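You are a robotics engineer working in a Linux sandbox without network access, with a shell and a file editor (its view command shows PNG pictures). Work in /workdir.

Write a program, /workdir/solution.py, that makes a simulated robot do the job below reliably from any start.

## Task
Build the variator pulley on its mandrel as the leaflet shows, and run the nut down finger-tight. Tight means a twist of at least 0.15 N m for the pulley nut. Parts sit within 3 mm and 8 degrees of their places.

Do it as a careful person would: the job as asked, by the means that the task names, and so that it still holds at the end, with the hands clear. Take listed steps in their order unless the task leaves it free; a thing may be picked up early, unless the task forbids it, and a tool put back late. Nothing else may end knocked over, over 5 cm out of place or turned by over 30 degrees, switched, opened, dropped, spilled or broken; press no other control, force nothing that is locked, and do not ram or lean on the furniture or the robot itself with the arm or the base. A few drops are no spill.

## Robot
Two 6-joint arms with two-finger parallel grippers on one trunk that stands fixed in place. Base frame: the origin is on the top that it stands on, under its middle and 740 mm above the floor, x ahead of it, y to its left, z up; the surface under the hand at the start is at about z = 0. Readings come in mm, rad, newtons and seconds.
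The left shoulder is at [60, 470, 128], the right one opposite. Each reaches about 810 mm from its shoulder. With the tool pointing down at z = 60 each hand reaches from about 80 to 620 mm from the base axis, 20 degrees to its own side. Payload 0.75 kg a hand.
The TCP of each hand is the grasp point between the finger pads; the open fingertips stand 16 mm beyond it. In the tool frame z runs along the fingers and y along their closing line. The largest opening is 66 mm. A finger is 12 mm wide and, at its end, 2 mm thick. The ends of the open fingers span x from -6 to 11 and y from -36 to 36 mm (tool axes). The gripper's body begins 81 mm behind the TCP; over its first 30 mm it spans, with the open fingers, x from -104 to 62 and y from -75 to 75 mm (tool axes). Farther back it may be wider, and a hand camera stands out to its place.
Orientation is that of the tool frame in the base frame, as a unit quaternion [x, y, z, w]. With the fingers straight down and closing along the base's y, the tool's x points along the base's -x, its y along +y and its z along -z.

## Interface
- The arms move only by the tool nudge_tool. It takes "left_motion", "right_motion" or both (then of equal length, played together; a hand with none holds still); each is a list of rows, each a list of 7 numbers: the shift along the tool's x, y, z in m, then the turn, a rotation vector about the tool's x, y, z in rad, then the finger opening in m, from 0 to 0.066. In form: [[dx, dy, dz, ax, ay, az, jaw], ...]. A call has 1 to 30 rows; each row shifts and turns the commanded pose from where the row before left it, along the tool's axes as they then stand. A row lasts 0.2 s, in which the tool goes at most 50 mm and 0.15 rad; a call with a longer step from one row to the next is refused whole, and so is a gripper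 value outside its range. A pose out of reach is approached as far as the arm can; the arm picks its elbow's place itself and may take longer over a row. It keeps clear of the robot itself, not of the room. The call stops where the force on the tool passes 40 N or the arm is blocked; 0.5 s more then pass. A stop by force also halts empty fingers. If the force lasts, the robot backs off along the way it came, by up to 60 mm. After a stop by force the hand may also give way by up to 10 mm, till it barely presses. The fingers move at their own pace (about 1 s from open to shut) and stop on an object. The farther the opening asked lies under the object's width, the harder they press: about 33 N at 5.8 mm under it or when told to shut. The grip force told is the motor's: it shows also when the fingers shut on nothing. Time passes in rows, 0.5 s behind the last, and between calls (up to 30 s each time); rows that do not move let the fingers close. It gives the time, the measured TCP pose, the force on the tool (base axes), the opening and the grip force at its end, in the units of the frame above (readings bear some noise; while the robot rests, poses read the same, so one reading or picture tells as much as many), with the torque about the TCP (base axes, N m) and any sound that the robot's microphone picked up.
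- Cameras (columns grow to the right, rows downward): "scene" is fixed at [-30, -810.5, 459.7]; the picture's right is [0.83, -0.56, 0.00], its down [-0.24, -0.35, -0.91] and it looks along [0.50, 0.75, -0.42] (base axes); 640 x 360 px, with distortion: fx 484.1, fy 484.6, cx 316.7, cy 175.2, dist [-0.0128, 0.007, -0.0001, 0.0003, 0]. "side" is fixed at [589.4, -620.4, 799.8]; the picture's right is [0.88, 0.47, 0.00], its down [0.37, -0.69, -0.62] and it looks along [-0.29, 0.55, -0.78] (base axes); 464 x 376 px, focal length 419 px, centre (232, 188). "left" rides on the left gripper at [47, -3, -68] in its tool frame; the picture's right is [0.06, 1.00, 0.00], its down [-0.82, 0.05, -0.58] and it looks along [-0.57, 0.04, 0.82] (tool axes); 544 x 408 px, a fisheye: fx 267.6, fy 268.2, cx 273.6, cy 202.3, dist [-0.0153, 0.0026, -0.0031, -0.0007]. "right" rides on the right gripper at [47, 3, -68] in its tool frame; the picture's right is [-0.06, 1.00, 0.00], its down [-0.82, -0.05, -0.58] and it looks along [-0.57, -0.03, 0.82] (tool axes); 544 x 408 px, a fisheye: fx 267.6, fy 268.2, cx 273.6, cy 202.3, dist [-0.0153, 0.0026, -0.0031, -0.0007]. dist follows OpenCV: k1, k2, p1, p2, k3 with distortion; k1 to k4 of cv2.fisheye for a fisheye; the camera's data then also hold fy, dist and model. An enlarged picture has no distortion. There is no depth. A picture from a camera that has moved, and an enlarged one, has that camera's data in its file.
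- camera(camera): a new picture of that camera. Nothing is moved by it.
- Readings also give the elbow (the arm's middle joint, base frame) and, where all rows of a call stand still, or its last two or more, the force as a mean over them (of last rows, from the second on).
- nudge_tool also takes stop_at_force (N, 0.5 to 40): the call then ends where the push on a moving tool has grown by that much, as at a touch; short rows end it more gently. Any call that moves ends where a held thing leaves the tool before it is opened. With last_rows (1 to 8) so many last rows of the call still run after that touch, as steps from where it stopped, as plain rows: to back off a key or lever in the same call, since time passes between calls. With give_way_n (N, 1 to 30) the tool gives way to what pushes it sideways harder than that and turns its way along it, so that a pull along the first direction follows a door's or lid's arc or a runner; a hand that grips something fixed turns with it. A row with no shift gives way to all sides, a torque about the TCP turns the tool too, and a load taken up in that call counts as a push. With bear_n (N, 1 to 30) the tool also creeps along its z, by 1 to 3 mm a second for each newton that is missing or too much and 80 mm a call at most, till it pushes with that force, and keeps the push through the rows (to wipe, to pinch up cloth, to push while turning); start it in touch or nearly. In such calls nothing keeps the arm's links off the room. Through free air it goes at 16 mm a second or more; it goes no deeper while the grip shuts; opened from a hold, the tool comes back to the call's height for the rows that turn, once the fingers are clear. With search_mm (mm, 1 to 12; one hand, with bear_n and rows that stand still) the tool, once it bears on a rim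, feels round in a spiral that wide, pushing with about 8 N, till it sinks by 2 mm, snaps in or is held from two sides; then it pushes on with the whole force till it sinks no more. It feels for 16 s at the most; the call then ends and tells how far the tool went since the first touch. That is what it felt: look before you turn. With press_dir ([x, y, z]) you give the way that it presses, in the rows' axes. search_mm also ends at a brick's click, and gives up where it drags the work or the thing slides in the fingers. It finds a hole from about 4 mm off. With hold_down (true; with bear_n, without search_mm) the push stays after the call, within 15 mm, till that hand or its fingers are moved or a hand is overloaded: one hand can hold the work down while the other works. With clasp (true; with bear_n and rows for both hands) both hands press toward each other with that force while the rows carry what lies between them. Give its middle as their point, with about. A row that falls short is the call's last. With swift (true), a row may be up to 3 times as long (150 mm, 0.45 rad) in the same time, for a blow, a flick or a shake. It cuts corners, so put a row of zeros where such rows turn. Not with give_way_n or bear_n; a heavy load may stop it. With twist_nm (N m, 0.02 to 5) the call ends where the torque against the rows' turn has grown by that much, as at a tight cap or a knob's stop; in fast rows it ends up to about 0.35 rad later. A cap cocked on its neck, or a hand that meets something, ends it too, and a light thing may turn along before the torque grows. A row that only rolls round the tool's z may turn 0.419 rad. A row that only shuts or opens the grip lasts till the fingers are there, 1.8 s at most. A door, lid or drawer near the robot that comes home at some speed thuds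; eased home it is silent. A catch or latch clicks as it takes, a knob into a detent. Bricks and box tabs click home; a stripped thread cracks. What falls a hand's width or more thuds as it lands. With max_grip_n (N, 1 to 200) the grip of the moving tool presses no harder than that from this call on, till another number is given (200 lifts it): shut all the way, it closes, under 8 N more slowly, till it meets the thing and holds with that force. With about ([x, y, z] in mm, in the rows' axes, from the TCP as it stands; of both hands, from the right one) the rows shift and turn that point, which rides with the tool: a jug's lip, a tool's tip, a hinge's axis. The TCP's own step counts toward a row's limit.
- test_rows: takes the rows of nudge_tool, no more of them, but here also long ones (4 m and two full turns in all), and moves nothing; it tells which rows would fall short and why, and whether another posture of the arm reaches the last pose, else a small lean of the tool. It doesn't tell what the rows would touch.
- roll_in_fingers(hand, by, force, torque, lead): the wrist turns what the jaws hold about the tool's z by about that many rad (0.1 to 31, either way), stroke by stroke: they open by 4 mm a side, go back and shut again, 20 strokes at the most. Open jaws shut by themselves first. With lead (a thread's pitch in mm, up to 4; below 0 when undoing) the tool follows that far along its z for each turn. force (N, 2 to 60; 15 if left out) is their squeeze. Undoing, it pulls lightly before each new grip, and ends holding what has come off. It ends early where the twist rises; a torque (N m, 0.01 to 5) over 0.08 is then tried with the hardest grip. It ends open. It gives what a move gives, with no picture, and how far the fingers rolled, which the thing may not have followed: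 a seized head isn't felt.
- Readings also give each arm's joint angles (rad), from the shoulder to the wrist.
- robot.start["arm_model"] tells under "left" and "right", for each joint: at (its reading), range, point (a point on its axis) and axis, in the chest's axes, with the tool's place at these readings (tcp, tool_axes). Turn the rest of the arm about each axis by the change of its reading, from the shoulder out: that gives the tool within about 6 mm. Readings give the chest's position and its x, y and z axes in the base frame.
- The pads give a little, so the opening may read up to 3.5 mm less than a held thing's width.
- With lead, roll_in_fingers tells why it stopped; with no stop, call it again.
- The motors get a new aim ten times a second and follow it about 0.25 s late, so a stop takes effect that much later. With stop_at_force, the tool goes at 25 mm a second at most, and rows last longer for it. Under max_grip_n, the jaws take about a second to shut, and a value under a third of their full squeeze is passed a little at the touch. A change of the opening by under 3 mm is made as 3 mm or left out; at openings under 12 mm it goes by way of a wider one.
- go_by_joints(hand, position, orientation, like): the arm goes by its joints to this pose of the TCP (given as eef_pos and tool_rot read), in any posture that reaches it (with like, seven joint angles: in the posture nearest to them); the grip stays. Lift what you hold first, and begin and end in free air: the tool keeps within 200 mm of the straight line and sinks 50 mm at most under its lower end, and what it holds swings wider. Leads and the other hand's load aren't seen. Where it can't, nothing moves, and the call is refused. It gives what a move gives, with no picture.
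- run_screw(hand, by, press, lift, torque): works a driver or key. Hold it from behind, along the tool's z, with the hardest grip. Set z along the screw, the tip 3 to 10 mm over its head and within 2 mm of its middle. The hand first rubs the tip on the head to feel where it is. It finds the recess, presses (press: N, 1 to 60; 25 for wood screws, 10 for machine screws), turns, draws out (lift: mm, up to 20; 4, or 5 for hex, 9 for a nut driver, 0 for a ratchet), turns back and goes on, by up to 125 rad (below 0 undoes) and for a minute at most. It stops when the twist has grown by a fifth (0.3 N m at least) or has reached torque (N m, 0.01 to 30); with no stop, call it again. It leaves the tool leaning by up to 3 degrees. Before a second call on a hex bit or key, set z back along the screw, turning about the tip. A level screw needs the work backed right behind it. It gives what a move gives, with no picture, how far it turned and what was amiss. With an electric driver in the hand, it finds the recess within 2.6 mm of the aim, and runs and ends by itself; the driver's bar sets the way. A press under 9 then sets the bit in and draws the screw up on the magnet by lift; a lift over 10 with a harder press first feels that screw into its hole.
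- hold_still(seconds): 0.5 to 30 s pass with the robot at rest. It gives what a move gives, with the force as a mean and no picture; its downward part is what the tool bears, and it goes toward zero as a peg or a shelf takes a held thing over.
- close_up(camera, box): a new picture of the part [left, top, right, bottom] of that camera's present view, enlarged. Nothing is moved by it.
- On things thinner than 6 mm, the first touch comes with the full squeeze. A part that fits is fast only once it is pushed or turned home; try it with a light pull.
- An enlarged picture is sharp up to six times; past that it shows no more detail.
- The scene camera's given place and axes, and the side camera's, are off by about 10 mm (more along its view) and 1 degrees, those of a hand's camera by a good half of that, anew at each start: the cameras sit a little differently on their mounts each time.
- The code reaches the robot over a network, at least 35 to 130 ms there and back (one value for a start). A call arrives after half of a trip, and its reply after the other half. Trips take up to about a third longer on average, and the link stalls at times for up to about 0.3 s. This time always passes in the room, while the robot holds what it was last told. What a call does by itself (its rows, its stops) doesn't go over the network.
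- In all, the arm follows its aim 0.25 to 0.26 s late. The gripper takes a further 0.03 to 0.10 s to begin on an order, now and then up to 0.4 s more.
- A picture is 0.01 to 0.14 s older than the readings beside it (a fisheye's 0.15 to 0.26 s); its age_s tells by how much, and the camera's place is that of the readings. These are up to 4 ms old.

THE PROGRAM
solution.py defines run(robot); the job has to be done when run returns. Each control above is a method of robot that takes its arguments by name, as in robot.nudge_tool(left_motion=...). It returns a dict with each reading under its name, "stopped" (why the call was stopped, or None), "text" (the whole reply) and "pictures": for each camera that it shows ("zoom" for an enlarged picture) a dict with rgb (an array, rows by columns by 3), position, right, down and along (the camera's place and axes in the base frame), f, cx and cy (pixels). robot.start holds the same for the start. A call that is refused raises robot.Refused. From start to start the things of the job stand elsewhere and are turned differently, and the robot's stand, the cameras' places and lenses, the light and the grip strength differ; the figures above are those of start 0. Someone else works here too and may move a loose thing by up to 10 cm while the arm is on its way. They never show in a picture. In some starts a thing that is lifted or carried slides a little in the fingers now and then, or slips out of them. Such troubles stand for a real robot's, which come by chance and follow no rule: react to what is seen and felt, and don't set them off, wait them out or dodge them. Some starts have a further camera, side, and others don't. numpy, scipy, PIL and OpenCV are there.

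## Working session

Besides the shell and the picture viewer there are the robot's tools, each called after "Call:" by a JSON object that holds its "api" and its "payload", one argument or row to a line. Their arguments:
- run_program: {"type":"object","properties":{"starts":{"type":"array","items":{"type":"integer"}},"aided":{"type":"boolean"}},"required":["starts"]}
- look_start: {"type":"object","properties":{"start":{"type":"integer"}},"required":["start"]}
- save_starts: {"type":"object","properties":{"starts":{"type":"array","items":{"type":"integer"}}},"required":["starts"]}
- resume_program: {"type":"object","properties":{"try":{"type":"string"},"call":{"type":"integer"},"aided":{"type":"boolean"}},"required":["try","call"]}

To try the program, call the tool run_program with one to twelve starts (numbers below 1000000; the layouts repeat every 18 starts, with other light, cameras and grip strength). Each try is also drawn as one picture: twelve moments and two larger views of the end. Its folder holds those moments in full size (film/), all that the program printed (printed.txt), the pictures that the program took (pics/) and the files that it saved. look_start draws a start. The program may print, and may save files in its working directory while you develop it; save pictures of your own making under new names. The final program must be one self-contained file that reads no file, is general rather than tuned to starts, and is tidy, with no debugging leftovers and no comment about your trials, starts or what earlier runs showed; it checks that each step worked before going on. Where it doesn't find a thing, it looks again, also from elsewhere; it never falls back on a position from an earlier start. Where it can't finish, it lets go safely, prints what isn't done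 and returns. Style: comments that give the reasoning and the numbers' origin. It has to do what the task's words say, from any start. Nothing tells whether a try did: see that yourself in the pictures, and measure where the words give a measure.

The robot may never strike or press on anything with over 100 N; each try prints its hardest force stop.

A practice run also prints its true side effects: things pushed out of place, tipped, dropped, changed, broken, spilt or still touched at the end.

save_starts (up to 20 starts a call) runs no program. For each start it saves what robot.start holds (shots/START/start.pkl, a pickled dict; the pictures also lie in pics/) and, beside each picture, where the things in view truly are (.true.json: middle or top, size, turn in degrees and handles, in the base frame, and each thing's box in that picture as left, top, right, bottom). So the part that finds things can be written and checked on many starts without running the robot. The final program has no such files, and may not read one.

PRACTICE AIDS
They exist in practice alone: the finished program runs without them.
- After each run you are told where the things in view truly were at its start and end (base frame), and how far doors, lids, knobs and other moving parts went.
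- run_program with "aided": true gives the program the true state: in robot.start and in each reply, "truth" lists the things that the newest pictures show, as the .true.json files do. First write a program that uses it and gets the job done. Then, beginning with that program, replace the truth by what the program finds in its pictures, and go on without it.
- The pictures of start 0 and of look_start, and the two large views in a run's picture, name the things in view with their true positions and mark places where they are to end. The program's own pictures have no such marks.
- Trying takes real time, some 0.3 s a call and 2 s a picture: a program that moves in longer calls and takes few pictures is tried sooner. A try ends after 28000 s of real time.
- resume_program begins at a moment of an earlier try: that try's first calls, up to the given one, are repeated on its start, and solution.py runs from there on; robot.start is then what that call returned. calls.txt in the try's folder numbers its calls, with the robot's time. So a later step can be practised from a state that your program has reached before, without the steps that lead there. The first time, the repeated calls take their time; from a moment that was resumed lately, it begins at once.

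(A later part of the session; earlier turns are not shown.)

```bash
cd /workdir && cat src/i_chart.py src/j_lookout.py src/k_stack.py
```

```text
# --------------------------------------------------------------------------
# Wide pictures laid flat on the table, to see roughly where things are.
# --------------------------------------------------------------------------

CELL, CHART_Z = 2, 10.0    # mm; the plane is at half a small part's height
CELLS = np.stack(np.meshgrid(*(c + np.arange(0, e, CELL) for c, e in zip(CORNER, EXTENT)), CHART_Z, indexing='ij'),
                 axis=-1)[:, :, 0]
UNSEEN, TABLE, WOOD, BLUE, RED, BRASS, GREY, WHITE = range(8)
Blob = collections.namedtuple('Blob', 'place size colour doubt')


def disc(radius):
    return cv2.getStructuringElement(cv2.MORPH_ELLIPSE, (2 * round(radius / CELL) + 1,) * 2)


def paint(polygons):
    """The cells under polygons given in the base frame."""
    mask = np.zeros(CELLS.shape[:2], np.uint8)
    for corners in np.int32(np.round((polygons[..., :2] - CORNER)[..., ::-1] * 16 / CELL)):
        cv2.fillConvexPoly(mask, corners, 1, shift=4)
    return mask


class Chart:
    def __init__(self, hand):
        if hand.read('grip_width') < FULL_OPENING - 3:
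            hand.set_fingers(FULL_OPENING)
        self.hand, self.angles, self.view = hand, hand.angles, hand.look()
        self.lay_flat()

    def lay_flat(self):
        """Sort each cell by its colour. The greenest third of the picture is taken to be the table."""
        hand, view = self.hand, self.view
        tool = hand.chain.forward(self.angles + hand.chain.offsets)
        view.camera = tool @ hand.mount
        view.blockers = apply(tool, fingers_shape(FULL_OPENING).triangles)
        pixels = view.pixels(CELLS)
        fingers = np.zeros(view.rgb.shape[:2], np.uint8)
        for side in (-1, 1):    # each finger hides its outline and the picture's corner below it
            outline = view.pixels(apply(tool, np.vstack([finger_ring(FULL_OPENING, side, b) for b in range(0, 71, 10)])))
            outline = np.vstack([outline, view.lens.size * (0.5 + side / 2, 1), view.lens.size * (0.5 + side / 4, 1)])
            cv2.fillConvexPoly(fingers, cv2.convexHull(np.int32(outline)), 1)
        self.steepness = -unit(CELLS - view.eye)[..., 2]
        seen = view.lens.shows(pixels) & (self.steepness > 0.5) & (lookup(cv2.dilate(fingers, np.ones((15, 15))), pixels) == 0)
        tints = view.tints(pixels)[seen]
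        view.table = view.table + np.median(tints[tints[:, 0] <= np.percentile(tints[:, 0], 35)], axis=0)
        pale, warm, bright = np.moveaxis(view.tints(pixels), -1, 0)
        # Stains on the table are pale by up to 0.07, bare metal and paper by 0.15 to 0.2.
        self.colours = np.select([~seen, (pale > 0.3) & (warm > 0.5), (warm > 0.35) & (pale < 0.05), warm > 0.33,
                                  (warm < -0.35) & (bright + pale + warm / 2 < 0.3), pale < 0.1, bright > 0.2],
                                 [UNSEEN, RED, BRASS, WOOD, BLUE, TABLE, WHITE], GREY)

    def covered(self, triangles):
        """The cells that these triangles stand in front of."""
        eye = self.view.eye
        drop = np.maximum(eye[2] - triangles[..., 2:], 40)
        return paint(eye + (triangles - eye) * (eye[2] - CHART_Z) / drop)

    def blobs(self, known):
        """Patches that are neither the table, a tray nor one of the known things."""
        free = cv2.dilate(self.covered(known), disc(6)) == 0
        near_edge = cv2.dilate(np.uint8((self.colours == UNSEEN) | ~free), disc(2)) > 0
        for colour, mask in ((RED, self.colours == RED), (BRASS, self.colours == BRASS), (GREY, self.colours >= GREY)):
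            mask = cv2.morphologyEx(cv2.morphologyEx(np.uint8(mask & free), cv2.MORPH_CLOSE, disc(2)), cv2.MORPH_OPEN, disc(2))
            count, labels, stats, middles = cv2.connectedComponentsWithStats(mask)
            for i in range(1, count):
                area, size = stats[i, 4] * CELL ** 2, int(stats[i, 2:4].max()) * CELL
                # From a guide seen end on to the sliding face seen aslant; stains and cracks are long and thin.
                if area > max(110, 0.25 * size ** 2) and size < 170:
                    cell = tuple(np.int32(np.round(middles[i][::-1])))
                    doubt = (1 - self.steepness[cell]) + near_edge[labels == i].any() + 2 * (area < 170)
                    yield Blob(CELLS[cell], size, colour, doubt)


def mosaic(charts, hiding=NOTHING):
    """Each cell's colour from the chart that sees it most steeply, past what hides it."""
    colours = np.array([np.where(cv2.dilate(chart.covered(hiding), disc(6)), UNSEEN, chart.colours) for chart in charts])
    best = np.argmax(np.where(colours == UNSEEN, 0, [chart.steepness for chart in charts]), axis=0)
    return np.take_along_axis(colours, best[None], 0)[0]


def find_pattern(mask, pattern, yaws):
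    """How well, and at what pose, a pattern of wanted (1) and unwanted (-1) cells fits best."""
    mask = np.float32(mask[::2, ::2])
    offsets = np.stack(np.meshgrid(*[np.arange(-66, 67) * 2 * CELL] * 2, 0, indexing='ij'), axis=-1)[:, :, 0]
    best = 0.0, None
    for yaw in yaws:
        x, y, _ = np.moveaxis(offsets @ spin(Z, yaw), -1, 0)
        weights = np.float32(pattern(x, y))
        score = cv2.filter2D(mask, -1, weights / np.sum(weights > 0), borderType=cv2.BORDER_CONSTANT)
        if score.max() > best[0]:
            best = score.max(), upright(CELLS[::2, ::2].reshape(-1, 3)[score.argmax()] * (1, 1, 0), yaw)
    return best


def base_pattern(x, y):
    """The mandrel's blue base, with the fixed face over its middle."""
    outside, radius = np.maximum(abs(x) - 64, abs(y) - 74), np.hypot(x, y)
    return 1.0 * ((outside < 0) & (radius > 56)) - (radius < 40) - ((outside > 2) & (outside < 16))


def tray_pattern(x, y):
    """The narrow tray's board, with bare table round it."""
    outside = np.maximum(abs(x) - 25, abs(y) - 107)
    return 1.0 * (outside < 0) - ((outside > 2) & (outside < 16))


def foot_pattern(x, y):
    """The leaflet's lower margin, with bare table before it and beside it."""
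    return (1.0 * ((x > 0) & (x < 24) & (abs(y) < 208)) - ((x < 0) & (x > -20) & (abs(y) < 208))
            - ((x > 0) & (x < 40) & (abs(y) > 220) & (abs(y) < 255)))


def ground_heights(colours, mandrel):
    """Heights of what parts may stand on, and of the walls round the table."""
    trays = cv2.morphologyEx(np.uint8(np.isin(colours, (WOOD, RED, BRASS))), cv2.MORPH_CLOSE, disc(8))
    ground = TRAY_Z * cv2.morphologyEx(trays, cv2.MORPH_OPEN, disc(12))
    ground = np.maximum(ground, 9.6 * paint(apply(mandrel.pose, rectangle(-65, 65, -75, 75, 0))[None]))
    table = cv2.morphologyEx(np.uint8(colours == TABLE), cv2.MORPH_OPEN, disc(16))
    inside = cv2.fillConvexPoly(np.zeros_like(table), cv2.convexHull(cv2.findNonZero(table)), 1)
    # Next to the robot the table ends in the open.
    ground[(inside == 0) & (CELLS[..., 0] > 420) | (CELLS[..., 1] > 620)] = 600
    return np.float32(np.kron(ground, np.ones((CELL, CELL))))


# --------------------------------------------------------------------------
# Finding the things, and finding them again.
# --------------------------------------------------------------------------

# Where the hands chart the table from (x, and how far they lean back): high enough to clear the leaflet.
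STATIONS = ((340, -18), (320, 0), (190, 0), (110, 22))
LEAST_COLOUR = 0.4      # share of a part that shows its colour, for all its highlights and a roller's brass ends
LARGE, SMALL = (FACE, PLATE), (BUSH, GUIDE, WASHER, NUT)


def shows_colour(view, kind, placement, hiding):
    """Whether a loose part has its colour. A guide may show mostly shaded sides, which look like the table."""
    return view.coloured(kind, placement, hiding) > LEAST_COLOUR * (0.25 if kind is GUIDE else 1)


class Lookout:
    def __init__(self, hands, room):
        self.hands, self.room = hands, room

    def chart_table(self, y=220):
        charts = []
        for hand in self.hands:
            for x, lean in STATIONS:
                with contextlib.suppress(Setback):
                    hand.travel(pose((x, np.sign(hand.chain.shoulder[1]) * y, 290), spin(Y, lean * DEG) @ DOWN))
                    charts.append(Chart(hand))
            hand.table = np.median([chart.view.table for chart in charts if chart.hand is hand] or [hand.table], axis=0)
        return charts

    def survey(self):
        """Calibrate the hands, and learn where the mandrel, the leaflet, the trays and the parts are."""
        for hand in self.hands:
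            hand.park()
            hand.find_fingers()
        for y in (220, 150, 290):
            charts = self.chart_table(y)
            if charts and self.find_fixtures(charts):
                return self.sweep(charts)
        raise Setback('the mandrel was not found')

    def find_fixtures(self, charts):
        room, rough = self.room, []
        for hand in self.hands:     # until they are calibrated, the two hands' charts don't agree
            own = [chart for chart in charts if chart.hand is hand] or charts
            leaflet = self.find_leaflet(own)
            blue = mosaic(own, triangles_of([leaflet] if leaflet else [])) == BLUE
            rough.append((*find_pattern(blue, base_pattern, np.arange(-90, 90, 5) * DEG), leaflet, hand))
        score, place, room.leaflet, first = max(rough, key=lambda r: r[0])
        say('rough', [(round(float(r[0]), 2), r[1][:2, 3]) for r in rough])  # DBG
        if score < 0.15:
            return False
        room.mandrel = Part(MANDREL, place)
        room.ground = ground_heights(mosaic(charts, triangles_of(room.things())), room.mandrel)
        calibration = Calibration(self.hands, room.mandrel)
        if not (calibration.run(first) and calibration.run(first.other)):
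            return False
        for chart in charts:
            chart.lay_flat()
        room.leaflet = self.find_leaflet(charts)
        colours = mosaic(charts, triangles_of(room.things()))
        room.ground = ground_heights(colours, room.mandrel)
        self.find_tray(colours)
        return True

    def find_tray(self, colours):
        """The fingers have to fit between what stands on the narrow tray, so see which way round it lies."""
        score, place = find_pattern(np.isin(colours, (WOOD, BRASS)), tray_pattern, np.arange(-90, 90, 3) * DEG)
        sides = []
        for _ in range(3 if score > 0.5 else 0):
            with contextlib.suppress(Setback):
                view = self.visit(place[:3, 3], 220, 25, sides).look(place[:3, 3], 105)
                sides.append(unit(place[:3, 3] - view.eye))
                best, other = best_fits(view, TRAY, [place, place @ turned(Z * math.pi)], [8, 8, 2, 1, 1, 3], 10)
                say('tray', round(score, 2), best[1:], other[1:], best.pose[:3, 3] - self.room.mandrel.pose[:3, 3], heading(best.pose[:, 0]) / DEG)  # DBG
                keep('tray', view, [(TRAY.shape, best.pose)])  # DBG
                if best.match > 0.5 and best.support > other.support + 20:
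                    return self.room.add_tray(upright(best.pose[:3, 3] * (1, 1, 0), heading(best.pose[:, 0])))

    @staticmethod
    def find_leaflet(charts):
        score, place = find_pattern(mosaic(charts) == WHITE, foot_pattern, np.arange(-42, 43, 3) * DEG)
        if score < 0.4:
            return None
        fit = fit_edges([Sight(chart.view, LEAFLET.shape) for chart in charts], place, [15, 15, 1, 0.3, 0.3, 3],
                        reaches=(16, 10, 6, 4))
        return Part(LEAFLET, upright(fit.pose[:3, 3] * (1, 1, 0), heading(fit.pose[:, 0])))

    def missing(self):
        return [kind for kind in KINDS if sum(part.kind is kind for part in self.room.parts) < kind.count]

    def sweep(self, charts):
        """Look closely at what the charts show and the known things don't explain, till no part is missing."""
        room, dismissed = self.room, []
        while self.missing():
            known = np.concatenate([room.stand, triangles_of(room.things())])
            blobs = [blob for chart in charts for blob in chart.blobs(known)
                     if self.kinds_of(blob) and room.ground_at(blob.place) < 100
                     and all(norm(blob.place - other.place) > 0.4 * min(blob.size, other.size) + 4 for other in dismissed)]
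            if not blobs:
                return
            # Large parts first, since their hubs look like small ones.
            blob = min(blobs, key=lambda blob: blob.doubt - 2 * (blob.size > 80) - 0.3 * (blob.colour != GREY))
            if not self.examine(blob.place, blob.size, self.kinds_of(blob)):
                dismissed.append(blob)

    def kinds_of(self, blob):
        kinds = {RED: (ROLLER,), BRASS: (WASHER,)}.get(blob.colour, LARGE * (blob.size > 56) + SMALL * (blob.size < 80))
        return [kind for kind in kinds if kind in self.missing()]

    def visit(self, point, distance, slant, unlike=(), without=None):
        """Take the hand that does it best to where it sees a point at about that slant, from a new side."""
        options = []
        for hand in self.hands:
            tools, cost, sights = hand.viewpoints(point, distance, without)
            cost = cost + ((np.arccos(-sights[:, 2]) / DEG - slant) / 10) ** 2 + 2 * hand.parked
            cost += sum(4 * np.exp(6 * (sights @ earlier - 1)) for earlier in unlike)
            cost += 0.2 * np.nan_to_num(np.abs(hand.chain.inverse(tools) - hand.q)).max(axis=1)
            options += [(cost[i], hand, tools[i]) for i in np.argsort(cost)[:2] if cost[i] < np.inf]
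        for _, hand, tool in sorted(options, key=lambda option: option[0]):
            with contextlib.suppress(Setback):
                hand.travel(tool)
                return hand
        raise Setback('the place cannot be seen')

    def examine(self, place, size, kinds):
        """Find out which part lies at a place, and how. A close call is looked at again from another side."""
        room, sides, best = self.room, [], None
        place = place * (1, 1, 0) + Z * room.ground_at(place)
        for _ in range(3):
            try:
                hand = self.visit(place + Z * 10, 170 if size < 60 else 210, 30, sides)
            except Setback:
                break
            view = hand.look(place + Z * 10, max(size / 2, *(kind.radius for kind in kinds)) + 20)
            sides.append(unit(place - view.eye))
            found = self.identify(view, place, kinds)
            say('examine', place, size, [(kind.name, round(fit.match, 2), round(fit.support)) for fit, kind in found[:3]])  # DBG
            if not found or found[0][0].match < 0.5:
                break
            fit, kind = found[0]
            rivals = [f.support for f, k in found if k is not kind or kind.mismatch(f.pose, fit.pose)[1] > 25]
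            lead = fit.support - max(rivals, default=0)
            if fit.match > 0.6 and fit.support > 65 and (not best or lead > best[0]):
                best = lead, Part(kind, fit.pose)
                if lead > 15:
                    break
        if best:
            room.parts.append(best[1])
        return bool(best)

    def identify(self, view, place, kinds, tilt=2):
        """Fits of these kinds in all ways that they can lie near a place, the best first."""
        near = [thing for thing in self.room.things() if norm(thing.middle - place) < thing.kind.radius + 90]
        hiding, found = triangles_of(near), []
        for kind in kinds:
            taken = [thing.middle for thing in near if thing.kind is kind or thing in self.room.loose(thing.kind)]
            for up in kind.rests:
                guesses = kind.resting(up, place, 10 * DEG)
                lean = max(tilt, 8 * (kind is WASHER))      # the washer may lie on a pocket's rim
                reach = 20 + 0.3 * kind.radius
                found += [(fit, kind) for fit in best_fits(view, kind, guesses, [reach, reach, 4, lean, lean, 10], reach,
                                                           hiding, keep=3 if len(guesses) > 20 else 2)
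                          if all(norm(apply(fit.pose, kind.middle) - middle) > 8 for middle in taken)
                          and shows_colour(view, kind, fit.pose, hiding)]
        return sorted(found, key=lambda f: -f[0].support)

    def find_on(self, view, kind, places):
        """Find a part at one of some places off the table, where it may lie aslant."""
        found = [fit for place in places for fit, _ in self.identify(view, place, [kind], tilt=12)[:1]]
        say('find_on', [(round(fit.match, 2), round(fit.support)) for fit in found])  # DBG
        best = max(found, key=lambda fit: fit.support, default=None)
        if best and best.match > 0.68 and best.support > 80:
            keep('find_on', view, [(kind.shape, best.pose)])  # DBG
            self.room.parts.append(Part(kind, best.pose))

    def search_round(self, kind, place):
        """Chart the table round a place from high above, twice if need be, to find a missing part."""
        sides = []
        for _ in range(2):
            if kind in self.missing():
                with contextlib.suppress(Setback):
                    hand = self.visit(place * (1, 1, 0), 300, 5, sides)
                    sides.append(unit(place - hand.camera[:3, 3]))
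                    self.sweep([Chart(hand)])


# --------------------------------------------------------------------------
# The pulley on its mandrel.
# --------------------------------------------------------------------------

class Seat:
    """A place in the stack's frame, and how far above it a part that comes down first meets something."""

    def __init__(self, kind, placement, entry):
        self.kind, self.pose, self.entry = kind, placement, entry


PLATE_Z = SEAT_Z + BUSH_HEIGHT
WASHER_Z = PLATE_Z + PLATE_HEIGHT
TIGHT_Z = WASHER_Z + WASHER_HEIGHT      # the nut's foot when it is run down
THREAD_Z = 98.2                         # and when it rests on the start of the thread
MOST_OFFSET = 2 * DEG                   # between notch and rib: 1.3 mm, which a guide's tapered ends can make up
DRAWN_YAW = -88.5 * DEG                 # of a rib in the leaflet, less the 1.5 degrees that the nut drags it round
MOST_ASKEW = 2.5 * DEG                  # 1.6 mm at the guides, about half of what is allowed
SEATS = ([Seat(BUSH, pose(Z * SEAT_Z), TIP_Z - SEAT_Z), Seat(FACE, pose(Z * SEAT_Z), BUSH_HEIGHT)]
         # A roller lies across its channel, at the inner end of the slope.
         + [Seat(ROLLER, turned(Z * a * DEG) @ pose((26.8, 0, SEAT_Z + 23.4), spin(X, 90 * DEG)), 9) for a in range(30, 360, 60)]
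         + [Seat(PLATE, pose(Z * PLATE_Z), TIP_Z - PLATE_Z)]
         + [Seat(GUIDE, turned(Z * a * DEG) @ pose((37.1, 0, SEAT_Z + 25.5)), 12.5) for a in range(0, 360, 120)]
         + [Seat(WASHER, pose(Z * WASHER_Z), TIP_Z - WASHER_Z), Seat(NUT, pose(Z * THREAD_Z), TIP_Z - THREAD_Z)])


class Stack:
    """Its frame stands at the mandrel's foot, with x toward a rib of the sliding face."""

    def __init__(self, room):
        self.room = room
        self.frame = room.mandrel.pose @ turned(Z * DRAWN_YAW)

    @property
    def askew(self):
        """How far the pulley is turned from the way the leaflet draws it."""
        return wrap(heading((inv(self.room.mandrel.pose) @ self.frame)[:, 0]) - DRAWN_YAW, 120 * DEG)

    @property
    def middle(self):
        return apply(self.frame, Z * 70)

    def distance(self, point):
        return norm((point - self.middle)[:2])

    def empty_seats(self, kind=None):
        return [seat for seat in SEATS if kind in (None, seat.kind) and all(part.seat is not seat for part in self.room.parts)]

    def model(self, without=None):
        """Rollers, guides and the nut have play, so they only hide things; their edges would mislead."""
        shape = Shape().add(POST, np.eye(4))
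        for part in self.room.built():
            if part is not without:
                shape.add(part.kind.shape, part.in_frame, edges=part.kind not in (ROLLER, GUIDE, NUT))
        return Kind('stack', 1, shape, [Z], 3)

    def put(self, part, seat, in_frame):
        part.seat, part.in_frame, part.pose = seat, in_frame, self.frame @ in_frame

    def look(self, hand):
        return hand.look(self.middle, 62)

    def locate(self, view, height, hiding=NOTHING):
        """Set the frame by a picture, so that it is right at that height for the hand that took it."""
        turns = (0, -5, 5, -10, 10, -20, 20) if self.room.built(FACE) else (0,)
        point, model = apply(self.frame, Z * height), self.model()
        fit = best_fits(view, model, [self.frame @ turned(Z * a * DEG) for a in turns],
                        [10, 10, 5, 0.4, 0.4, 6], 12, hiding, keep=len(turns), frame=pose(point))[0]
        say('  stack', round(fit.match, 2), round(fit.support), apply(fit.pose, Z * height) - point, difference(fit.pose, self.frame)[3:] / DEG)  # DBG
        keep('stack', view, [(model.shape, fit.pose)])  # DBG
        if fit.match < 0.5:
            raise Setback('the mandrel does not look as it should')
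        self.frame = upright(apply(fit.pose, Z * height) - Z * height, heading(fit.pose[:, 0]))
        self.room.mandrel.pose[:3, 3] = self.frame[:3, 3]
        for part in self.room.built():
            part.pose = self.frame @ part.in_frame

    def inspect(self, view, part, spread, steps=(np.eye(4),)):
        """Fit a part against the rest, from where it should be or from such steps off it. The pose is told in the frame."""
        dump('inspect', view, self, part)  # DBG
        self.locate(view, part.middle[2])
        hiding = apply(self.frame, self.model(without=part).shape.triangles)
        scale = view.scale(part.middle)
        fit = max((fit_edges([Sight(view, part.kind.shape, hiding)], part.pose @ step, spread, pose(part.middle),
                             reaches=(2.5 * scale, 1.7 * scale, scale, 3, 2)) for step in steps), key=lambda fit: fit.match)
        keep('seated', view, [(part.kind.shape, fit.pose), (self.model(without=part).shape, self.frame)])  # DBG
        # An empty channel or notch has much the same edges as a full one, but not its colour.
        coloured = view.coloured(part.kind, fit.pose, hiding)
        say('   colour', round(coloured, 2))  # DBG
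        fit = fit._replace(match=fit.match * (coloured > LEAST_COLOUR))
        return fit._replace(pose=inv(self.frame) @ part.kind.equivalent(fit.pose, part.pose))

    def confirms(self, view, part):
        """Whether a picture shows a part in its seat.

        One picture tells little about depth. The post or a rib holds a part sideways, so
        what is off is taken to be its height; only a roller could be off sideways instead.
        """
        kind, seat = part.kind, part.seat.pose
        fit = self.inspect(view, part, [1.5, 1.5, 0.2, 1.5, 1.5, 2] if kind is ROLLER else [0.4, 0.4, 3, 3, 3, 4])
        there = kind.equivalent(fit.pose, seat)
        shift, tilt = kind.mismatch(there, seat)[0], angle_between(there[:3, 2], seat[:3, 2])
        say('  SEATED', kind.name, round(fit.match, 2), round(fit.support), round(shift, 1), round(tilt / DEG, 1), difference(there, seat) / [1, 1, 1, DEG, DEG, DEG])  # DBG
        good = fit.match > 0.63 and fit.support > 45 and shift < 3.2 and tilt < 7 * DEG
        if good and kind in (PLATE, NUT):
            self.put(part, part.seat, upright(seat[:3, 3], heading(there[:, 0])))
        if good and kind is PLATE:
            self.check_ribs(view, part)
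        return good

    def check_ribs(self, view, plate):
        """The plate counts as loose, to be put on anew, unless its notches stand over the ribs."""
        face, hiding = self.room.built(FACE)[0], np.concatenate([plate.triangles, apply(self.frame, POST.triangles)])
        fit = max((fit_edges([Sight(view, FACE.shape, hiding)], face.pose @ turned(Z * a * DEG), [0.3, 0.3, 0.3, 0.1, 0.1, 2],
                             pose(face.middle), reaches=(6, 4, 3, 2)) for a in range(-8, 9, 2)), key=lambda fit: fit.support)
        self.frame = self.frame @ turned(Z * heading((inv(face.pose) @ fit.pose)[:, 0]))
        plate.in_frame = inv(self.frame) @ plate.pose
        say('  RIBS', round(fit.match, 2), round(heading(plate.in_frame[:, 0]) / DEG, 1))  # DBG
        if abs(heading(plate.in_frame[:, 0])) > MOST_OFFSET:
            plate.seat = None

    def adopt(self, view, kind):
        """Take in a missing part if a picture shows it in an empty seat."""
        for seat in self.empty_seats(kind):
            part = Part(kind, self.frame @ seat.pose)
            self.put(part, seat, seat.pose)
            self.room.parts.append(part)
            with contextlib.suppress(Setback):
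                if self.confirms(view, part):
                    return True
            self.room.parts.remove(part)
        return False

    def perches(self, kind):
        """Where a part may have come to rest on the pulley: caught on the post, or lying on top."""
        ring = apply(self.frame, [polar(33, a * DEG) for a in range(30, 360, 60)])
        seat = self.empty_seats(kind)[0]
        foot = seat.pose[2, 3]
        on_post = [] if kind in (ROLLER, GUIDE) else apply(self.frame, Z * np.arange(foot, foot + seat.entry + 4, 8)[:, None])
        return [*on_post, *(ring + Z * self.room.heights().under(ring)[:, None])]
```

```bash
cd /workdir && cat src/l_plan.py src/m_nut.py; cat x1.py mk.sh show.sh x3.py x4.py
```

```text
# --------------------------------------------------------------------------
# Choosing hand and grip. Where no grip does for both picking up and building
# in, the part is set down on the way, to change hands or to be turned.
# --------------------------------------------------------------------------

SPARE, SNUG = 8, 4  # mm by which the fingers open wider than the part: as a rule, and where room is short
SLACK = 2           # mm that the fingers may come to rest higher than planned
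HOVER = 25          # mm above a part, or above its place, at which the hand stops to look
CROWDED = 105       # mm from the mandrel, within which the sliding face may stand in the fingers' way
STOP_COST = 4.0     # setting a part down is worth as much as leaning the hand by 60 degrees once
SEAT_WEIGHT = 3     # building in is finer work than picking up

# Where no grip has room, the fingers come askew, round their own line or leaning sideways, and open
# wider; and the gripper's body may come closer to things by some leeway.
Skew = collections.namedtuple('Skew', 'turn wider leeway cost')
SQUARE = Skew(np.eye(4), 0, 0, 0)
SKEWS = [Skew(turned(X * lean * DEG, TIP[:3, 3]) @ turned(TIP[:3, 2] * yaw * DEG, TIP[:3, 3]),
              round(abs(lean) / 5 + min(abs(yaw), 25) / 5), 4, 2 + abs(lean) / 5 + abs(yaw) / 15)
         for lean in (0, -15, 15) for yaw in (0, -15, 15, -30, 30)]
# The cost of the whole way, the part's pose to go by, and the number of the grip.
Pick = collections.namedtuple('Pick', 'cost plan hand placement grip skew')


class Plan:
    def __init__(self, hands, room, part, seat, entry):
        self.hands, self.room, self.part, self.kind, self.seat, self.entry = hands, room, part, part.kind, seat, entry
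        self.heights = room.heights(part)

    def efforts(self, hand, places, grips, widths, rise=0, leeway=0):
        """Cost of holding the part at each place, in each of its like poses, with each grip."""
        tools = places[:, None, None] @ self.kind.symmetries[:, None] @ grips
        cost = np.full(tools.shape[:3], np.inf)
        sane = (tools[..., 2, 2] < -0.45) & (abs(tools[..., 2, 1]) < 0.3)    # from above, closing about level
        cost[sane] = np.maximum(hand.chain.strain(tools[sane]), hand.chain.strain(raised(tools[sane], rise + 6)))
        # Higher up the hand may lean where the arm is too short, but no joint may come to its end.
        hover = hand.chain.inverse(raised(tools[sane], max(rise + 20, HOVER + self.kind.radius)))
        cost[sane] += np.where(hand.chain.allows(hover) | np.isnan(hover[:, ELBOW]), 0, np.inf)
        for width in set(widths):
            free = np.isfinite(cost) & (widths == width)
            if free.any():
                tight = self.heights.hand_overlap(tools[free], width + SNUG, TIGHT, leeway)
                roomy = self.heights.hand_overlap(tools[free], width + SPARE, ROOMY)
                cost[free] += np.where(tight <= SLACK, 0.3 * tight.clip(0) + 0.06 * roomy.clip(0, 10), np.inf)
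        for failed in hand.failures:
            cost += 3.0 * ((np.linalg.norm(tools[..., :3, 3] - failed[:3, 3], axis=-1) < 20)
                           & (np.sum(tools[..., :3, :3] * failed[:3, :3], axis=(-1, -2)) > 1 + 2 * math.cos(25 * DEG)))
        return cost

    def for_all_grips(self, places, rise=0, skew=SQUARE):
        grips, widths = self.kind.grips @ skew.turn, self.kind.widths + skew.wider
        return np.array([self.efforts(hand, places, grips, widths, rise, skew.leeway) for hand in self.hands])

    def direct(self):
        """Cost of building the part in, by hand and grip."""
        cost = SEAT_WEIGHT * self.for_all_grips(self.seat[None], self.entry).min(axis=(1, 2))
        cost[:, self.kind.final:] = np.inf
        return cost

    def free_spots(self):
        """Places on the bare table, the best first; closest together where both hands reach."""
        clear = cv2.distanceTransform(np.uint8(self.heights.maps[0] < 1), cv2.DIST_L2, 5)
        grid = np.array(list(itertools.product(range(130, 480, 10), range(-340, 341, 10), [0])))
        room = clear[tuple((grid[:, :2] - CORNER).T)] - self.kind.radius
        room[np.linalg.norm(grid - self.room.mandrel.pose[:3, 3], axis=1) < CROWDED] = 0
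        reach = np.max([np.linalg.norm(grid - hand.chain.shoulder, axis=1) for hand in self.hands], axis=0)
        spots = []
        for i in np.argsort(reach - 2 * np.minimum(room, 40)):
            if room[i] > 8 and all(norm(grid[i] - spot) > 45 + 0.4 * abs(spot[1]) for spot in spots):
                spots.append(grid[i])
        return spots

    def stops(self):
        """Poses on the table, what it costs from each of them on, and what it costs on from each hand and grip."""
        kind = self.kind
        places = np.concatenate([np.zeros((0, 4, 4))] + [kind.resting(up, spot, 30 * DEG) for spot in self.free_spots()
                                                         for up in kind.rests[:kind.steady]])
        there, onward = self.for_all_grips(places).min(axis=2), self.direct
        for _ in range(4):
            values = STOP_COST + (there + onward[:, None]).min(axis=(0, 2))
            onward = np.minimum(onward, (there + values[:, None]).min(axis=1, initial=np.inf))
        return places, values, onward

    def first_grip(self, indirect, skew=SQUARE):
        """The cheapest way to begin, straight to the seat or by way of the table."""
        cost = self.for_all_grips(self.part.pose[None], skew=skew)[:, 0] + (self.stops[2] if indirect else self.direct)[:, None]
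        cost += np.array([0.3 * hand.parked for hand in self.hands])[:, None, None]
        hand, same, grip = np.unravel_index(cost.argmin(), cost.shape)
        return Pick(cost.min() + skew.cost, self, self.hands[hand], self.part.pose @ self.kind.symmetries[same], grip, skew)

    def as_held(self, hand, places, rise=0):
        """Cost of taking the part, as it is really held, to each place in each of its like poses."""
        return self.efforts(hand, places, inv(hand.hold)[None], self.kind.widths[[hand.grip]], rise)[..., 0]

    def best_stop(self, hand, values):
        """The cost and the pose of the best place to set the held part down, given the cost on from each."""
        places = self.stops[0]
        cost = self.as_held(hand, places) + np.reshape(values, (-1, 1))
        if cost.min(initial=np.inf) == np.inf:
            return np.inf, None
        stop, same = np.unravel_index(cost.argmin(), cost.shape)
        return cost.min(), places[stop] @ self.kind.symmetries[same]

    def any_stop(self, hand):
        """Somewhere to put the held part; if it can't be stood on a face, then as it hangs."""
        cost, place = self.best_stop(hand, 0)
        if cost < np.inf:
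            return place
        place = hand.tool @ hand.hold
        corners = apply(place, self.kind.corners)
        places = pose(self.free_spots() - np.r_[corners[:, :2].mean(axis=0), corners[:, 2].min()]) @ place
        return places[np.argmin(self.as_held(hand, places)[:, 0].clip(0, 99) + 0.3 * np.arange(len(places)))]

    def destination(self, hand, regrip):
        """Where to take the held part, and whether that is its seat."""
        cost = SEAT_WEIGHT * self.as_held(hand, self.seat[None], self.entry)[0]
        if regrip or hand.grip >= self.kind.final:
            cost += np.inf
        if cost.min() > STOP_COST:
            by_stop, place = self.best_stop(hand, self.stops[1])
            if by_stop < cost.min():
                return place, False
        if cost.min() == np.inf:
            return self.any_stop(hand), False
        return self.seat @ self.kind.symmetries[cost.argmin()], True


# --------------------------------------------------------------------------
# Running the nut down, in strokes of the hand's last joint.
# --------------------------------------------------------------------------

PITCH = 1.25            # of the M12 fine thread
STROKE = 240 * DEG      # four flats; it fits the joint's range wherever the flats stand
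SEATED_TWIST = 0.12     # N m that end a fast stroke; the twist rises by as much again before the hand stands
TIGHT_TWIST = 0.27      # N m over the joint's friction: well above the 0.15 asked, as it is read to about 0.05
LEAST_TWIST = 0.18      # will do where a weak grip is pried open before that
LOOSE_GRIP = 30         # mm; the fingers pass the nut's corners by 4 mm a side


class NutRunner:
    def __init__(self, hands, stack):
        self.hands, self.stack = hands, stack
        self.hand = self.tool = None
        self.frictions = [0.05]     # the torque that is read at the end of free strokes
        self.stage, self.twist = self.run_down, 0.0

    @property
    def nut(self):
        return self.stack.room.built(NUT)[0]

    @property
    def gap(self):
        """Between the nut and the washer."""
        return self.nut.in_frame[2, 3] - TIGHT_Z

    def measure(self, hand):
        """See how high the nut stands and where its flats are."""
        steps = [upright(Z * z, a * DEG) for z in (0, -2, 2) for a in (0, -20, 20)]
        fit = self.stack.inspect(self.stack.look(hand), self.nut, [0.4, 0.4, 3, 1, 1, 15], steps)
        say('  NUT', round(fit.match, 2), round(fit.support), round(self.gap, 2), fit.pose[:3, 3] - Z * TIGHT_Z, difference(fit.pose, self.nut.in_frame)[3:] / DEG)  # DBG
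        if fit.match < 0.55:
            raise Setback('it cannot be made out')
        self.stack.put(self.nut, self.nut.seat, upright(Z * fit.pose[2, 3], heading(fit.pose[:, 0])))

    def on_flats(self, hand, roll):
        """The tool's pose on the pair of flats for which the last joint is nearest to that angle."""
        return min(self.nut.pose @ NUT.symmetries @ NUT.grips[0],
                   key=lambda tool: abs(hand.chain.reaching(tool)[ROLL] - roll))

    @contextlib.contextmanager
    def gripped(self, roll):
        """Hold the nut with the last joint near that angle, and keep track of how far it is turned."""
        hand = self.hand = min(self.hands, key=lambda hand: (hand.chain.strain(raised(self.on_flats(hand, 0), 10)),
                                                             norm(self.nut.middle - hand.chain.shoulder)))
        hand.opening = LOOSE_GRIP
        hand.travel(raised(self.on_flats(hand, roll), 26))
        self.measure(hand)
        tool = self.on_flats(hand, roll)
        with hand.gripping(tool, NUT.widths[0]):
            self.tool, before = raised(tool, hand.height_over(tool)), hand.q[ROLL]
            yield hand
            angle = hand.q[ROLL] - before
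            drop = min(PITCH * angle / (2 * math.pi), max(self.gap, 0))
            self.stack.put(self.nut, self.nut.seat, self.nut.in_frame @ upright(-Z * drop, -angle))

    def turn(self, angles, push=0, **options):
        """Take the hand along the thread, clockwise by these angles from where it took hold."""
        path = [raised(turned(-Z * a, self.nut.middle) @ self.tool, -push - PITCH * a / (2 * math.pi)) for a in angles]
        free = self.hand.follow([self.hand.chain.reaching(tool) for tool in path], learn=False, **options)
        say('  turn', round(angles[-1] / DEG), round(difference(self.tool, self.hand.tool)[5] / DEG), (self.hand.reply['stopped'] or '')[:70], (self.hand.tool - path[-1])[:3, 3], self.hand.read('grip_width'), self.hand.read('contact_force'), self.hand.read('wrist_torque'))  # DBG
        return free

    def run_down(self):
        """One fast stroke; at half the speed when the nut is about to seat. A push of 3 mm, some 5 N, starts the thread."""
        with self.gripped(-STROKE / 2) as hand:
            stroke = STROKE if self.gap > 1.2 else STROKE / 2
            if self.turn(np.linspace(0, stroke, 31)[1:], 3 * (self.gap > THREAD_Z - TIGHT_Z - 1.5), twist_nm=SEATED_TWIST):
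                self.frictions.append(hand.read('wrist_torque')[2])
            else:
                self.stage = self.tighten

    def tighten(self):
        """Turn on in small steps till the twist is there, or till the flats begin to pry the fingers open."""
        with self.gripped(-STROKE / 4) as hand:
            width, friction, twists = hand.read('grip_width'), np.clip(np.median(self.frictions), 0, 0.15), [0, 0]
            for angle in np.arange(4, 90, 4) * DEG:
                if not self.turn([angle], rest=3):
                    break
                twists.append(hand.read('wrist_torque')[2] - friction)
                if np.mean(twists[-2:]) > TIGHT_TWIST or hand.read('grip_width') > width + 0.5:
                    break
        self.twist = np.convolve(twists, [0.5, 0.5]).max()
        say('  TWIST', round(self.twist, 2), friction, round(self.gap, 2))  # DBG
        if self.twist > LEAST_TWIST:
            self.stage = self.back_off if self.gap > 1.5 else None
        elif self.twist < SEATED_TWIST:
            self.stage = self.run_down

    def back_off(self):
        """The nut binds before it is down: undo a stroke, to start afresh."""
        with self.gripped(STROKE / 2):
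            self.turn(np.linspace(0, -STROKE, 31)[1:], twist_nm=2 * TIGHT_TWIST)
        self.stage = self.run_down


import pickle,time,sys
np.set_printoptions(precision=2,suppress=True,linewidth=200)
OUT=open('out.txt','w'); KEPT=[0]
def say(*a): print(*a,file=OUT,flush=True)
def keep(name,view,items):
    im=cv2.resize(view.rgb,None,fx=1.5,fy=1.5,interpolation=cv2.INTER_CUBIC); raw=im.copy()
    for k,(shape,T) in enumerate(items):
        hid=np.concatenate([NOTHING]+[apply(t,s.triangles) for s,t in items if s is not shape])
        for u in (view.pixels(view.edge_samples(shape,T,hid)[0])+.5)*1.5-.5: cv2.circle(im,(int(round(u[0])),int(round(u[1]))),1,[(0,255,255),(255,0,255)][k%2],-1)
    KEPT[0]+=1; cv2.imwrite('k%03d_%s.jpg'%(KEPT[0],name),im[...,::-1]); print('    [k%03d]'%KEPT[0],file=OUT)
DUMPED=[0]
def dump(name,view,stack,part):
    DUMPED[0]+=1
    pickle.dump(dict(jpg=cv2.imencode('.png',view.rgb)[1],lens=view.lens.__dict__,camera=view.camera,table=view.table,blockers=view.blockers,frame=stack.frame,
        members=[(p.kind.name,p.in_frame,p is part) for p in sorted(stack.room.built(),key=lambda p:SEATS.index(p.seat))]),open('d%03d_%s.pkl'%(DUMPED[0],name),'wb'))
ARMLOG=[]
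def dump_hold(view,hand,kind,tips,expected):
    DUMPED[0]+=1
    pickle.dump(dict(jpg=cv2.imencode('.png',view.rgb)[1],lens=view.lens.__dict__,camera=view.camera,table=view.table,blockers=view.blockers,kind=kind.name,tips=tips,expected=expected,tool=hand.tool,grip=hand.grip,part=id(hand.load)),open('d%03d_hold.pkl'%DUMPED[0],'wb'))
#!/bin/bash
cd /workdir; cat src/[a-y]_*.py "$@" > solution.py
#!/bin/bash
# summary of a run: setbacks and endings
for d in /workdir/runs/$1_start*; do echo "$(basename $d): $(grep -h 'SETBACK\|DONE\|INJECT\|turn.* back' $d/out.txt | cut -c1-90 | uniq -c | sed 's/  */ /g; s/SETBACK //' | tr '\n' ';')"; done


# practice only: let go of parts near the mandrel, to exercise the recovery
_drive=Hand.drive; DROPPED=set(); RNG=[]
DROP_KINDS=set(DROPS)
def drive(self,path,**o):
    if not RNG: RNG.append(np.random.default_rng(int(self.robot.start['pictures']['scene']['rgb'].sum())))
    if self.load and self.load.kind.name in DROP_KINDS and self.load.kind.name not in DROPPED and self.room.mandrel:
        m=self.room.mandrel.pose[:3,3]
        P=[apply(self.chain.forward(q)@self.hold,self.load.kind.middle) for q in path]
        near=[i for i,p in enumerate(P) if norm((p-m)[:2])<50 and p[2]>100]
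        if near and RNG[0].random()<(0.35 if self.load.kind.count>3 else 0.7):
            k=near[RNG[0].integers(len(near))]; DROPPED.add(self.load.kind.name)
            _drive(self,path[:k+1])
            say('INJECT',self.load.kind.name,P[k]-m)
            self.set_fingers(self.read('grip_width')+10)
            raise Setback('injected drop')
    return _drive(self,path,**o)
Hand.drive=drive
DROPS=['steel bush','roller','slide guide','washer','nut']
```

```bash
cd /workdir && cat src/n_job.py
```

```text
# --------------------------------------------------------------------------
# The job.
# --------------------------------------------------------------------------

ATTEMPTS = 16       # at one seat; setting a part down on the way, and looking for it, count as one each
MISSES = 2          # with one grip, before the part is set down to be taken anew
STROKES = 36        # at the nut, which needs about a dozen


class GivenUp(Exception):
    """Nothing is left to try."""


class Job:
    def __init__(self, robot):
        self.hands = [Hand(robot, 'left'), Hand(robot, 'right')]
        self.room = Room([hand.chain for hand in self.hands])
        for hand, other in zip(self.hands, self.hands[::-1]):
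            hand.room, hand.other = self.room, other
        self.lookout, self.stack = Lookout(self.hands, self.room), None
        self.last_seen = None       # where a part went missing
        self.misses = 0             # how often the part in the hand has failed to go in
        self.turns_left = 3         # of the whole pulley, back to how the leaflet draws it

    def run(self):
        self.lookout.survey()
        self.stack = Stack(self.room)
        say('survey', self.hands[0].reply['t'], [(p.kind.name, p.middle) for p in self.room.parts], self.room.mandrel.pose[:3, 3], [h.chain.offsets / DEG for h in self.hands])  # DBG
        pickle.dump(dict(ground=cv2.imencode('.png', np.uint16(self.room.ground * 10))[1], things=[(p.kind.name, p.pose) for p in self.room.things()], offsets=[h.chain.offsets for h in self.hands]), open('room.pkl', 'wb'))  # DBG
        runner, attempts = NutRunner(self.hands, self.stack), collections.Counter()
        while runner.stage:
            seat = next(iter(self.stack.empty_seats()), None)
            attempts[seat] += 1
            if attempts[seat] > (ATTEMPTS if seat else STROKES):
                raise GivenUp(f'the {seat.kind.name} could not be built in' if seat else 'the nut could not be tightened')
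            try:
                if seat:
                    self.advance(seat)
                else:
                    runner.stage()
            except Setback as setback:
                print(f'{(seat.kind if seat else NUT).name}: {setback}')
                say('SETBACK', setback)  # DBG
                self.recover()
        print(f'The pulley is built, and the nut is down and tight with about {runner.twist:.2f} N m.')
        say('DONE', round(runner.twist, 2), round(runner.gap, 2))  # DBG

    def advance(self, seat):
        """Do the next thing that a seat needs."""
        hand = next((hand for hand in self.hands if hand.load), None)
        if hand:
            self.deliver(hand, seat)
        elif self.last_seen is not None or not self.room.loose(seat.kind):
            self.search(seat.kind)
        elif seat.kind is WASHER and abs(self.stack.askew) > MOST_ASKEW and self.turns_left:
            self.turns_left -= 1
            self.turn_back()
        else:
            self.deliver(self.pick(seat), seat)

    def recover(self):
        """Take note of a part that has left the fingers, and lift the hands clear."""
        for hand in self.hands:
            if not hand.parked:
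                hand.resynchronise()
                if hand.load and hand.set_fingers(0) < 1:
                    self.abandon(hand)
                with contextlib.suppress(Setback):
                    hand.move(raised(hand.tool, np.clip(170 - hand.tool[2, 3], 10, 50)))

    def withdraw(self):
        """Put down what is still held, and take the hands away from the work."""
        for hand in sorted(self.hands, key=lambda hand: not hand.load):
            for attempt in range(6):
                try:
                    if hand.load and attempt < 3:
                        self.set_down(hand, self.plan(hand.load).any_stop(hand))
                    elif hand.load:
                        corners = apply(hand.hold, hand.load.kind.corners)
                        self.let_down(hand, raised(hand.tool, self.room.heights(hand.load).overlap(hand.tool[None], corners, TIGHT)[0]))
                    hand.park()
                    break
                except Setback:
                    self.recover()

    def lose(self, part, place):
        self.room.parts.remove(part)
        self.last_seen = place

    def abandon(self, hand):
        """Open the hand, and count its part as missing."""
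        self.lose(hand.load, hand.tool[:3, 3])
        hand.set_fingers(max(hand.load.kind.widths[hand.grip], hand.read('grip_width')) + SPARE)
        hand.load = None

    def search(self, kind):
        """Look for a missing part: first round the place where it was last, then everywhere."""
        near, self.last_seen = self.last_seen, None
        say('search', kind.name, near)  # DBG
        if near is not None:
            if self.stack.distance(near) < 70:
                self.search_stack(kind)
            self.lookout.search_round(kind, near)
        for y in (220, 140, 320):
            if kind in self.lookout.missing() and not self.room.loose(kind):
                self.lookout.sweep(self.lookout.chart_table(y))
                self.search_stack(kind)
        if kind in self.lookout.missing() and not self.room.loose(kind):
            raise GivenUp(f'no {kind.name} was found')

    def search_stack(self, kind):
        """A part that is lost over the pulley may have fallen into a seat, or lie on top."""
        stack, sides = self.stack, []
        for slant in (10, 35):
            if kind in self.lookout.missing():
                with contextlib.suppress(Setback):
                    view = stack.look(self.lookout.visit(stack.middle, 190, slant, sides))
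                    sides.append(unit(stack.middle - view.eye))
                    if not stack.adopt(view, kind):
                        self.lookout.find_on(view, kind, stack.perches(kind))

    def plan(self, part):
        seat = self.stack.empty_seats(part.kind)[0]
        return Plan(self.hands, self.room, part, self.stack.frame @ seat.pose, seat.entry)

    def hemmed_in(self, seat):
        """A part beside the mandrel that is easier to move away now than to reach once this seat is filled."""
        for part in self.room.parts if seat.kind is FACE else ():
            if part.kind is not FACE and not part.seat and self.stack.distance(part.middle) < CROWDED:
                self.room.parts.append(Part(seat.kind, self.stack.frame @ seat.pose))
                later = self.plan(part).first_grip(True).cost
                self.room.parts.pop()
                if self.plan(part).first_grip(True).cost < later - 2 * STOP_COST:
                    return [part]
        return []

    def choose(self, seat):
        """The part to fetch for a seat, and how: straight if one can be, else by way of the table."""
        parts = self.room.loose(seat.kind)
        in_the_way = [part for part in parts if self.stack.distance(part.middle) < 56]
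        plans = [self.plan(part) for part in in_the_way or self.hemmed_in(seat) or parts]
        picks = [plan.first_grip(False) for plan in plans]
        if min(pick.cost for pick in picks) > STOP_COST:
            for plan in plans[1:]:
                plan.stops = plans[0].stops     # they differ only in the little room that each part takes
            picks += [plan.first_grip(True) for plan in plans]
        if min(pick.cost for pick in picks) > 3 * STOP_COST:
            picks += [plan.first_grip(True, skew) for plan in plans for skew in SKEWS]
        pick = min(picks, key=lambda pick: pick.cost)
        if pick.cost == np.inf:
            self.lose(pick.plan.part, pick.plan.part.middle)    # perhaps it doesn't lie as it seemed to
            raise Setback('no grip on it is within reach')
        say('choose', pick.plan.kind.name, round(pick.cost, 1), pick.hand.side, pick.grip, 'skew', rotvec(pick.skew.turn) / DEG, pick.plan.part.middle, max(h.reply['t'] for h in self.hands))  # DBG
        return pick

    def pick(self, seat):
        _, plan, hand, placement, grip, skew = self.choose(seat)
        part, kind, width = plan.part, plan.kind, plan.kind.widths[grip]
        approach = kind.grips[grip] @ skew.turn
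        tool = placement @ approach
        roomy = plan.heights.hand_overlap(tool[None], width + skew.wider + SPARE, TIGHT, skew.leeway)[0] <= SLACK
        hand.opening = width + skew.wider + (SPARE if roomy else SNUG)
        hand.failures.append(tool)      # until it has worked
        hand.travel(raised(tool, HOVER + kind.radius))
        view = hand.look(part.middle, kind.radius + 14)
        near = [thing for thing in self.room.things(part) if norm(thing.middle - part.middle) < thing.kind.radius + 70]
        fit = best_fits(view, kind, [turned(Z * a * DEG, part.middle) @ placement for a in (0, -8, 8)],
                        [12, 12, 3, 3, 3, 8], 12, triangles_of(near), keep=2)[0]
        part.pose = kind.equivalent(fit.pose, placement)
        shift, turn = kind.mismatch(part.pose, placement)
        say('  hover', round(fit.match, 2), round(fit.support), difference(part.pose, placement) / [1, 1, 1, DEG, DEG, DEG])  # DBG
        keep('hover', view, [(kind.shape, fit.pose)])  # DBG
        say('  colour', round(view.coloured(kind, fit.pose, triangles_of(near)), 2))  # DBG
        if fit.match < 0.55 or shift > 8 or turn > 12 or not shows_colour(view, kind, fit.pose, triangles_of(near)):
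            self.lose(part, apply(placement, kind.middle))
            raise Setback('it is not as it was')
        hand.close_on(part.pose @ approach, width, skew.wider)
        hand.load, hand.hold, hand.grip, self.misses = part, inv(hand.tool) @ part.pose, grip, 0
        hand.hold[1, 3] = inv(approach)[1, 3]       # the fingers centre it between them
        try:
            hand.move(raised(hand.tool, 30))
        except Setback:     # it has slipped out, or the fingers have caught what it lies on
            self.abandon(hand)
            raise
        if not skew.wider or hand.read('grip_width') < width:
            hand.hold = skew.turn @ hand.hold       # and as a rule they turn it square, once it hangs free
        else:
            self.misses = MISSES
        hand.failures.pop()
        hand.inspect_load()
        return hand

    def deliver(self, hand, seat):
        """Take the held part to its seat, or to the table if it needs another grip or its turn hasn't come."""
        goal, final = self.plan(hand.load).destination(hand, self.misses >= MISSES or hand.load.kind is not seat.kind)
        say('deliver', hand.side, final, goal[:3, 3], 'lean %.0f' % (angle_between((goal @ inv(hand.hold))[:3, 2], -Z) / DEG))  # DBG
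        hand.failures.append(goal @ inv(hand.hold))
        self.misses += 1
        if final:
            self.build_in(hand, seat, inv(self.stack.frame) @ goal)
        else:
            self.set_down(hand, goal)
        hand.failures.pop()

    def let_go(self, hand, placement, rise):
        part, hand.load = hand.load, None
        part.pose = placement
        hand.set_fingers(hand.read('grip_width') + SNUG + 2.5)      # the pads give 1.5 mm of that
        hand.rise(rise)

    def set_down(self, hand, goal):
        hand.travel(raised(goal @ inv(hand.hold), HOVER))
        if hand.inspect_load():
            tool = goal @ inv(hand.hold)
            hand.creep(raised(tool, 3), 1.5)
            if hand.sink(tool, 4.5) > 4:
                raise Setback('something is in the way')
            self.let_go(hand, goal, HOVER)
        else:
            self.let_down(hand, goal @ inv(hand.hold))

    def let_down(self, hand, tool):
        """However a part lies in the fingers, it is safe to let go of once it touches."""
        hand.sink(tool, 15)
        self.abandon(hand)
        hand.rise(2 * HOVER)

    def look_past_load(self, hand, hover, height):
        """Find the stack from as near a pose as the held part allows."""
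        tip = apply(self.stack.frame, hexagon(9, TIP_Z))
        back, aside = unit(np.cross(Z, hover[:3, 1])), unit(hover[:3, 1] * (1, 1, 0))
        shifts = [back * b + aside * a for b in (0, -12, 12, -24, 24) for a in (0, -40, 40, -70, 70, -100, 100)]
        tools = pose(np.array(shifts)) @ hover
        free = hand.chain.allows(np.array([hand.chain.reaching(tool) for tool in tools]), 2)
        heights = self.room.heights(hand.load)
        free &= heights.hand_overlap(tools, hand.read('grip_width'), 2 * ROOMY) <= 0
        free &= heights.overlap(tools, apply(hand.hold, hand.load.kind.corners), 2 * ROOMY) <= 0
        cost = [norm(shift) - 150 * hand.would_see(hand.chain.forward(hand.chain.reaching(tool)), tip) + 300 * (not ok)
                for shift, tool, ok in zip(shifts, tools, free)]
        hand.travel(tools[np.argmin(cost)])
        self.stack.locate(self.stack.look(hand), height, apply(hand.tool @ hand.hold, hand.load.kind.shape.triangles))

    def build_in(self, hand, seat, placement):
        """Lower the held part into its seat, where it is to lie like that in the stack's frame."""
        part, stack = hand.load, self.stack
        foot = apply(placement, part.kind.corners)[:, 2].min()
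        clear = TIP_Z + 16 - foot

        def seated():
            return stack.frame @ placement @ inv(hand.hold)

        self.look_past_load(hand, raised(seated(), clear), foot + seat.entry)
        hand.move(raised(seated(), clear))
        if not hand.inspect_load():
            raise Setback('it cannot be made out in the fingers')
        tool = seated()
        hand.creep(raised(tool, seat.entry + 2), 0.5)
        left = hand.sink(tool, 3)
        for size in (2, 3, 4):
            if left > 2.2:
                # A guide is only moved toward its rib, which stops it over the notch; sideways it would drag the plate round.
                outward = (stack.frame @ placement)[:3, 0]
                hand.wiggle(tool, [size * math.sin(a) * -outward if part.kind is GUIDE else polar(size, a)
                                   for a in np.arange(1, 9) * 45 * DEG])
                left = hand.sink(tool, 3)
        if left > 2.2:
            hand.move(raised(tool, clear))
            raise Setback(f'it stuck {left:.0f} mm above its seat')
        self.let_go(hand, stack.frame @ placement, max(TIP_Z + 30 - hand.tool[2, 3], 30))
        stack.put(part, seat, placement)
        self.verify(hand, part)

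    def turn_back(self):
        """The pulley spins freely, and each part that goes in nudges it round. Turn it back by the plate's hub."""
        stack, plate = self.stack, self.room.built(PLATE)[0]
        _, _, hand, placement, grip, _ = Plan(self.hands, self.room, plate, plate.pose, 0).first_grip(False)
        on_hub = inv(stack.frame) @ placement @ PLATE.grips[grip]
        hand.opening = PLATE.widths[grip] + SPARE
        hand.travel(raised(stack.frame @ on_hub, 2 * HOVER))
        stack.locate(stack.look(hand), WASHER_Z)
        say('turn back', round(stack.askew / DEG, 1))  # DBG
        with hand.gripping(stack.frame @ on_hub, PLATE.widths[grip]):
            hand.move(turned(-Z * stack.askew, stack.middle) @ hand.tool)
        hand.rise(2 * HOVER)
        stack.locate(stack.look(hand), WASHER_Z)
        say('turned back', round(stack.askew / DEG, 1))  # DBG

    def verify(self, hand, part):
        """See that a part is in its seat: from where the hand is, and if that isn't clear, from two other sides."""
        sides = []
        for attempt in range(3):
            with contextlib.suppress(Setback):
                if attempt:
                    hand = self.lookout.visit(part.middle, 170, 25, sides)
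                sides.append(unit(part.middle - hand.camera[:3, 3]))
                if self.stack.confirms(self.stack.look(hand), part):
                    return
        self.lose(part, part.middle)
        raise Setback('it is not in its seat')


def run(robot):
    job = Job(robot)
    try:
        job.run()
    except (GivenUp, Setback, robot.Refused) as reason:
        left = collections.Counter(seat.kind.name for seat in (job.stack.empty_seats() if job.stack else SEATS))
        print(f'Not done: {reason}. Still to do:', *(f'{n} x {name},' for name, n in left.items()), 'tightening the nut.')
        say('NOT DONE', reason)  # DBG
    job.withdraw()
    pickle.dump(ARMLOG, open('arm.pkl', 'wb'))  # DBG
```

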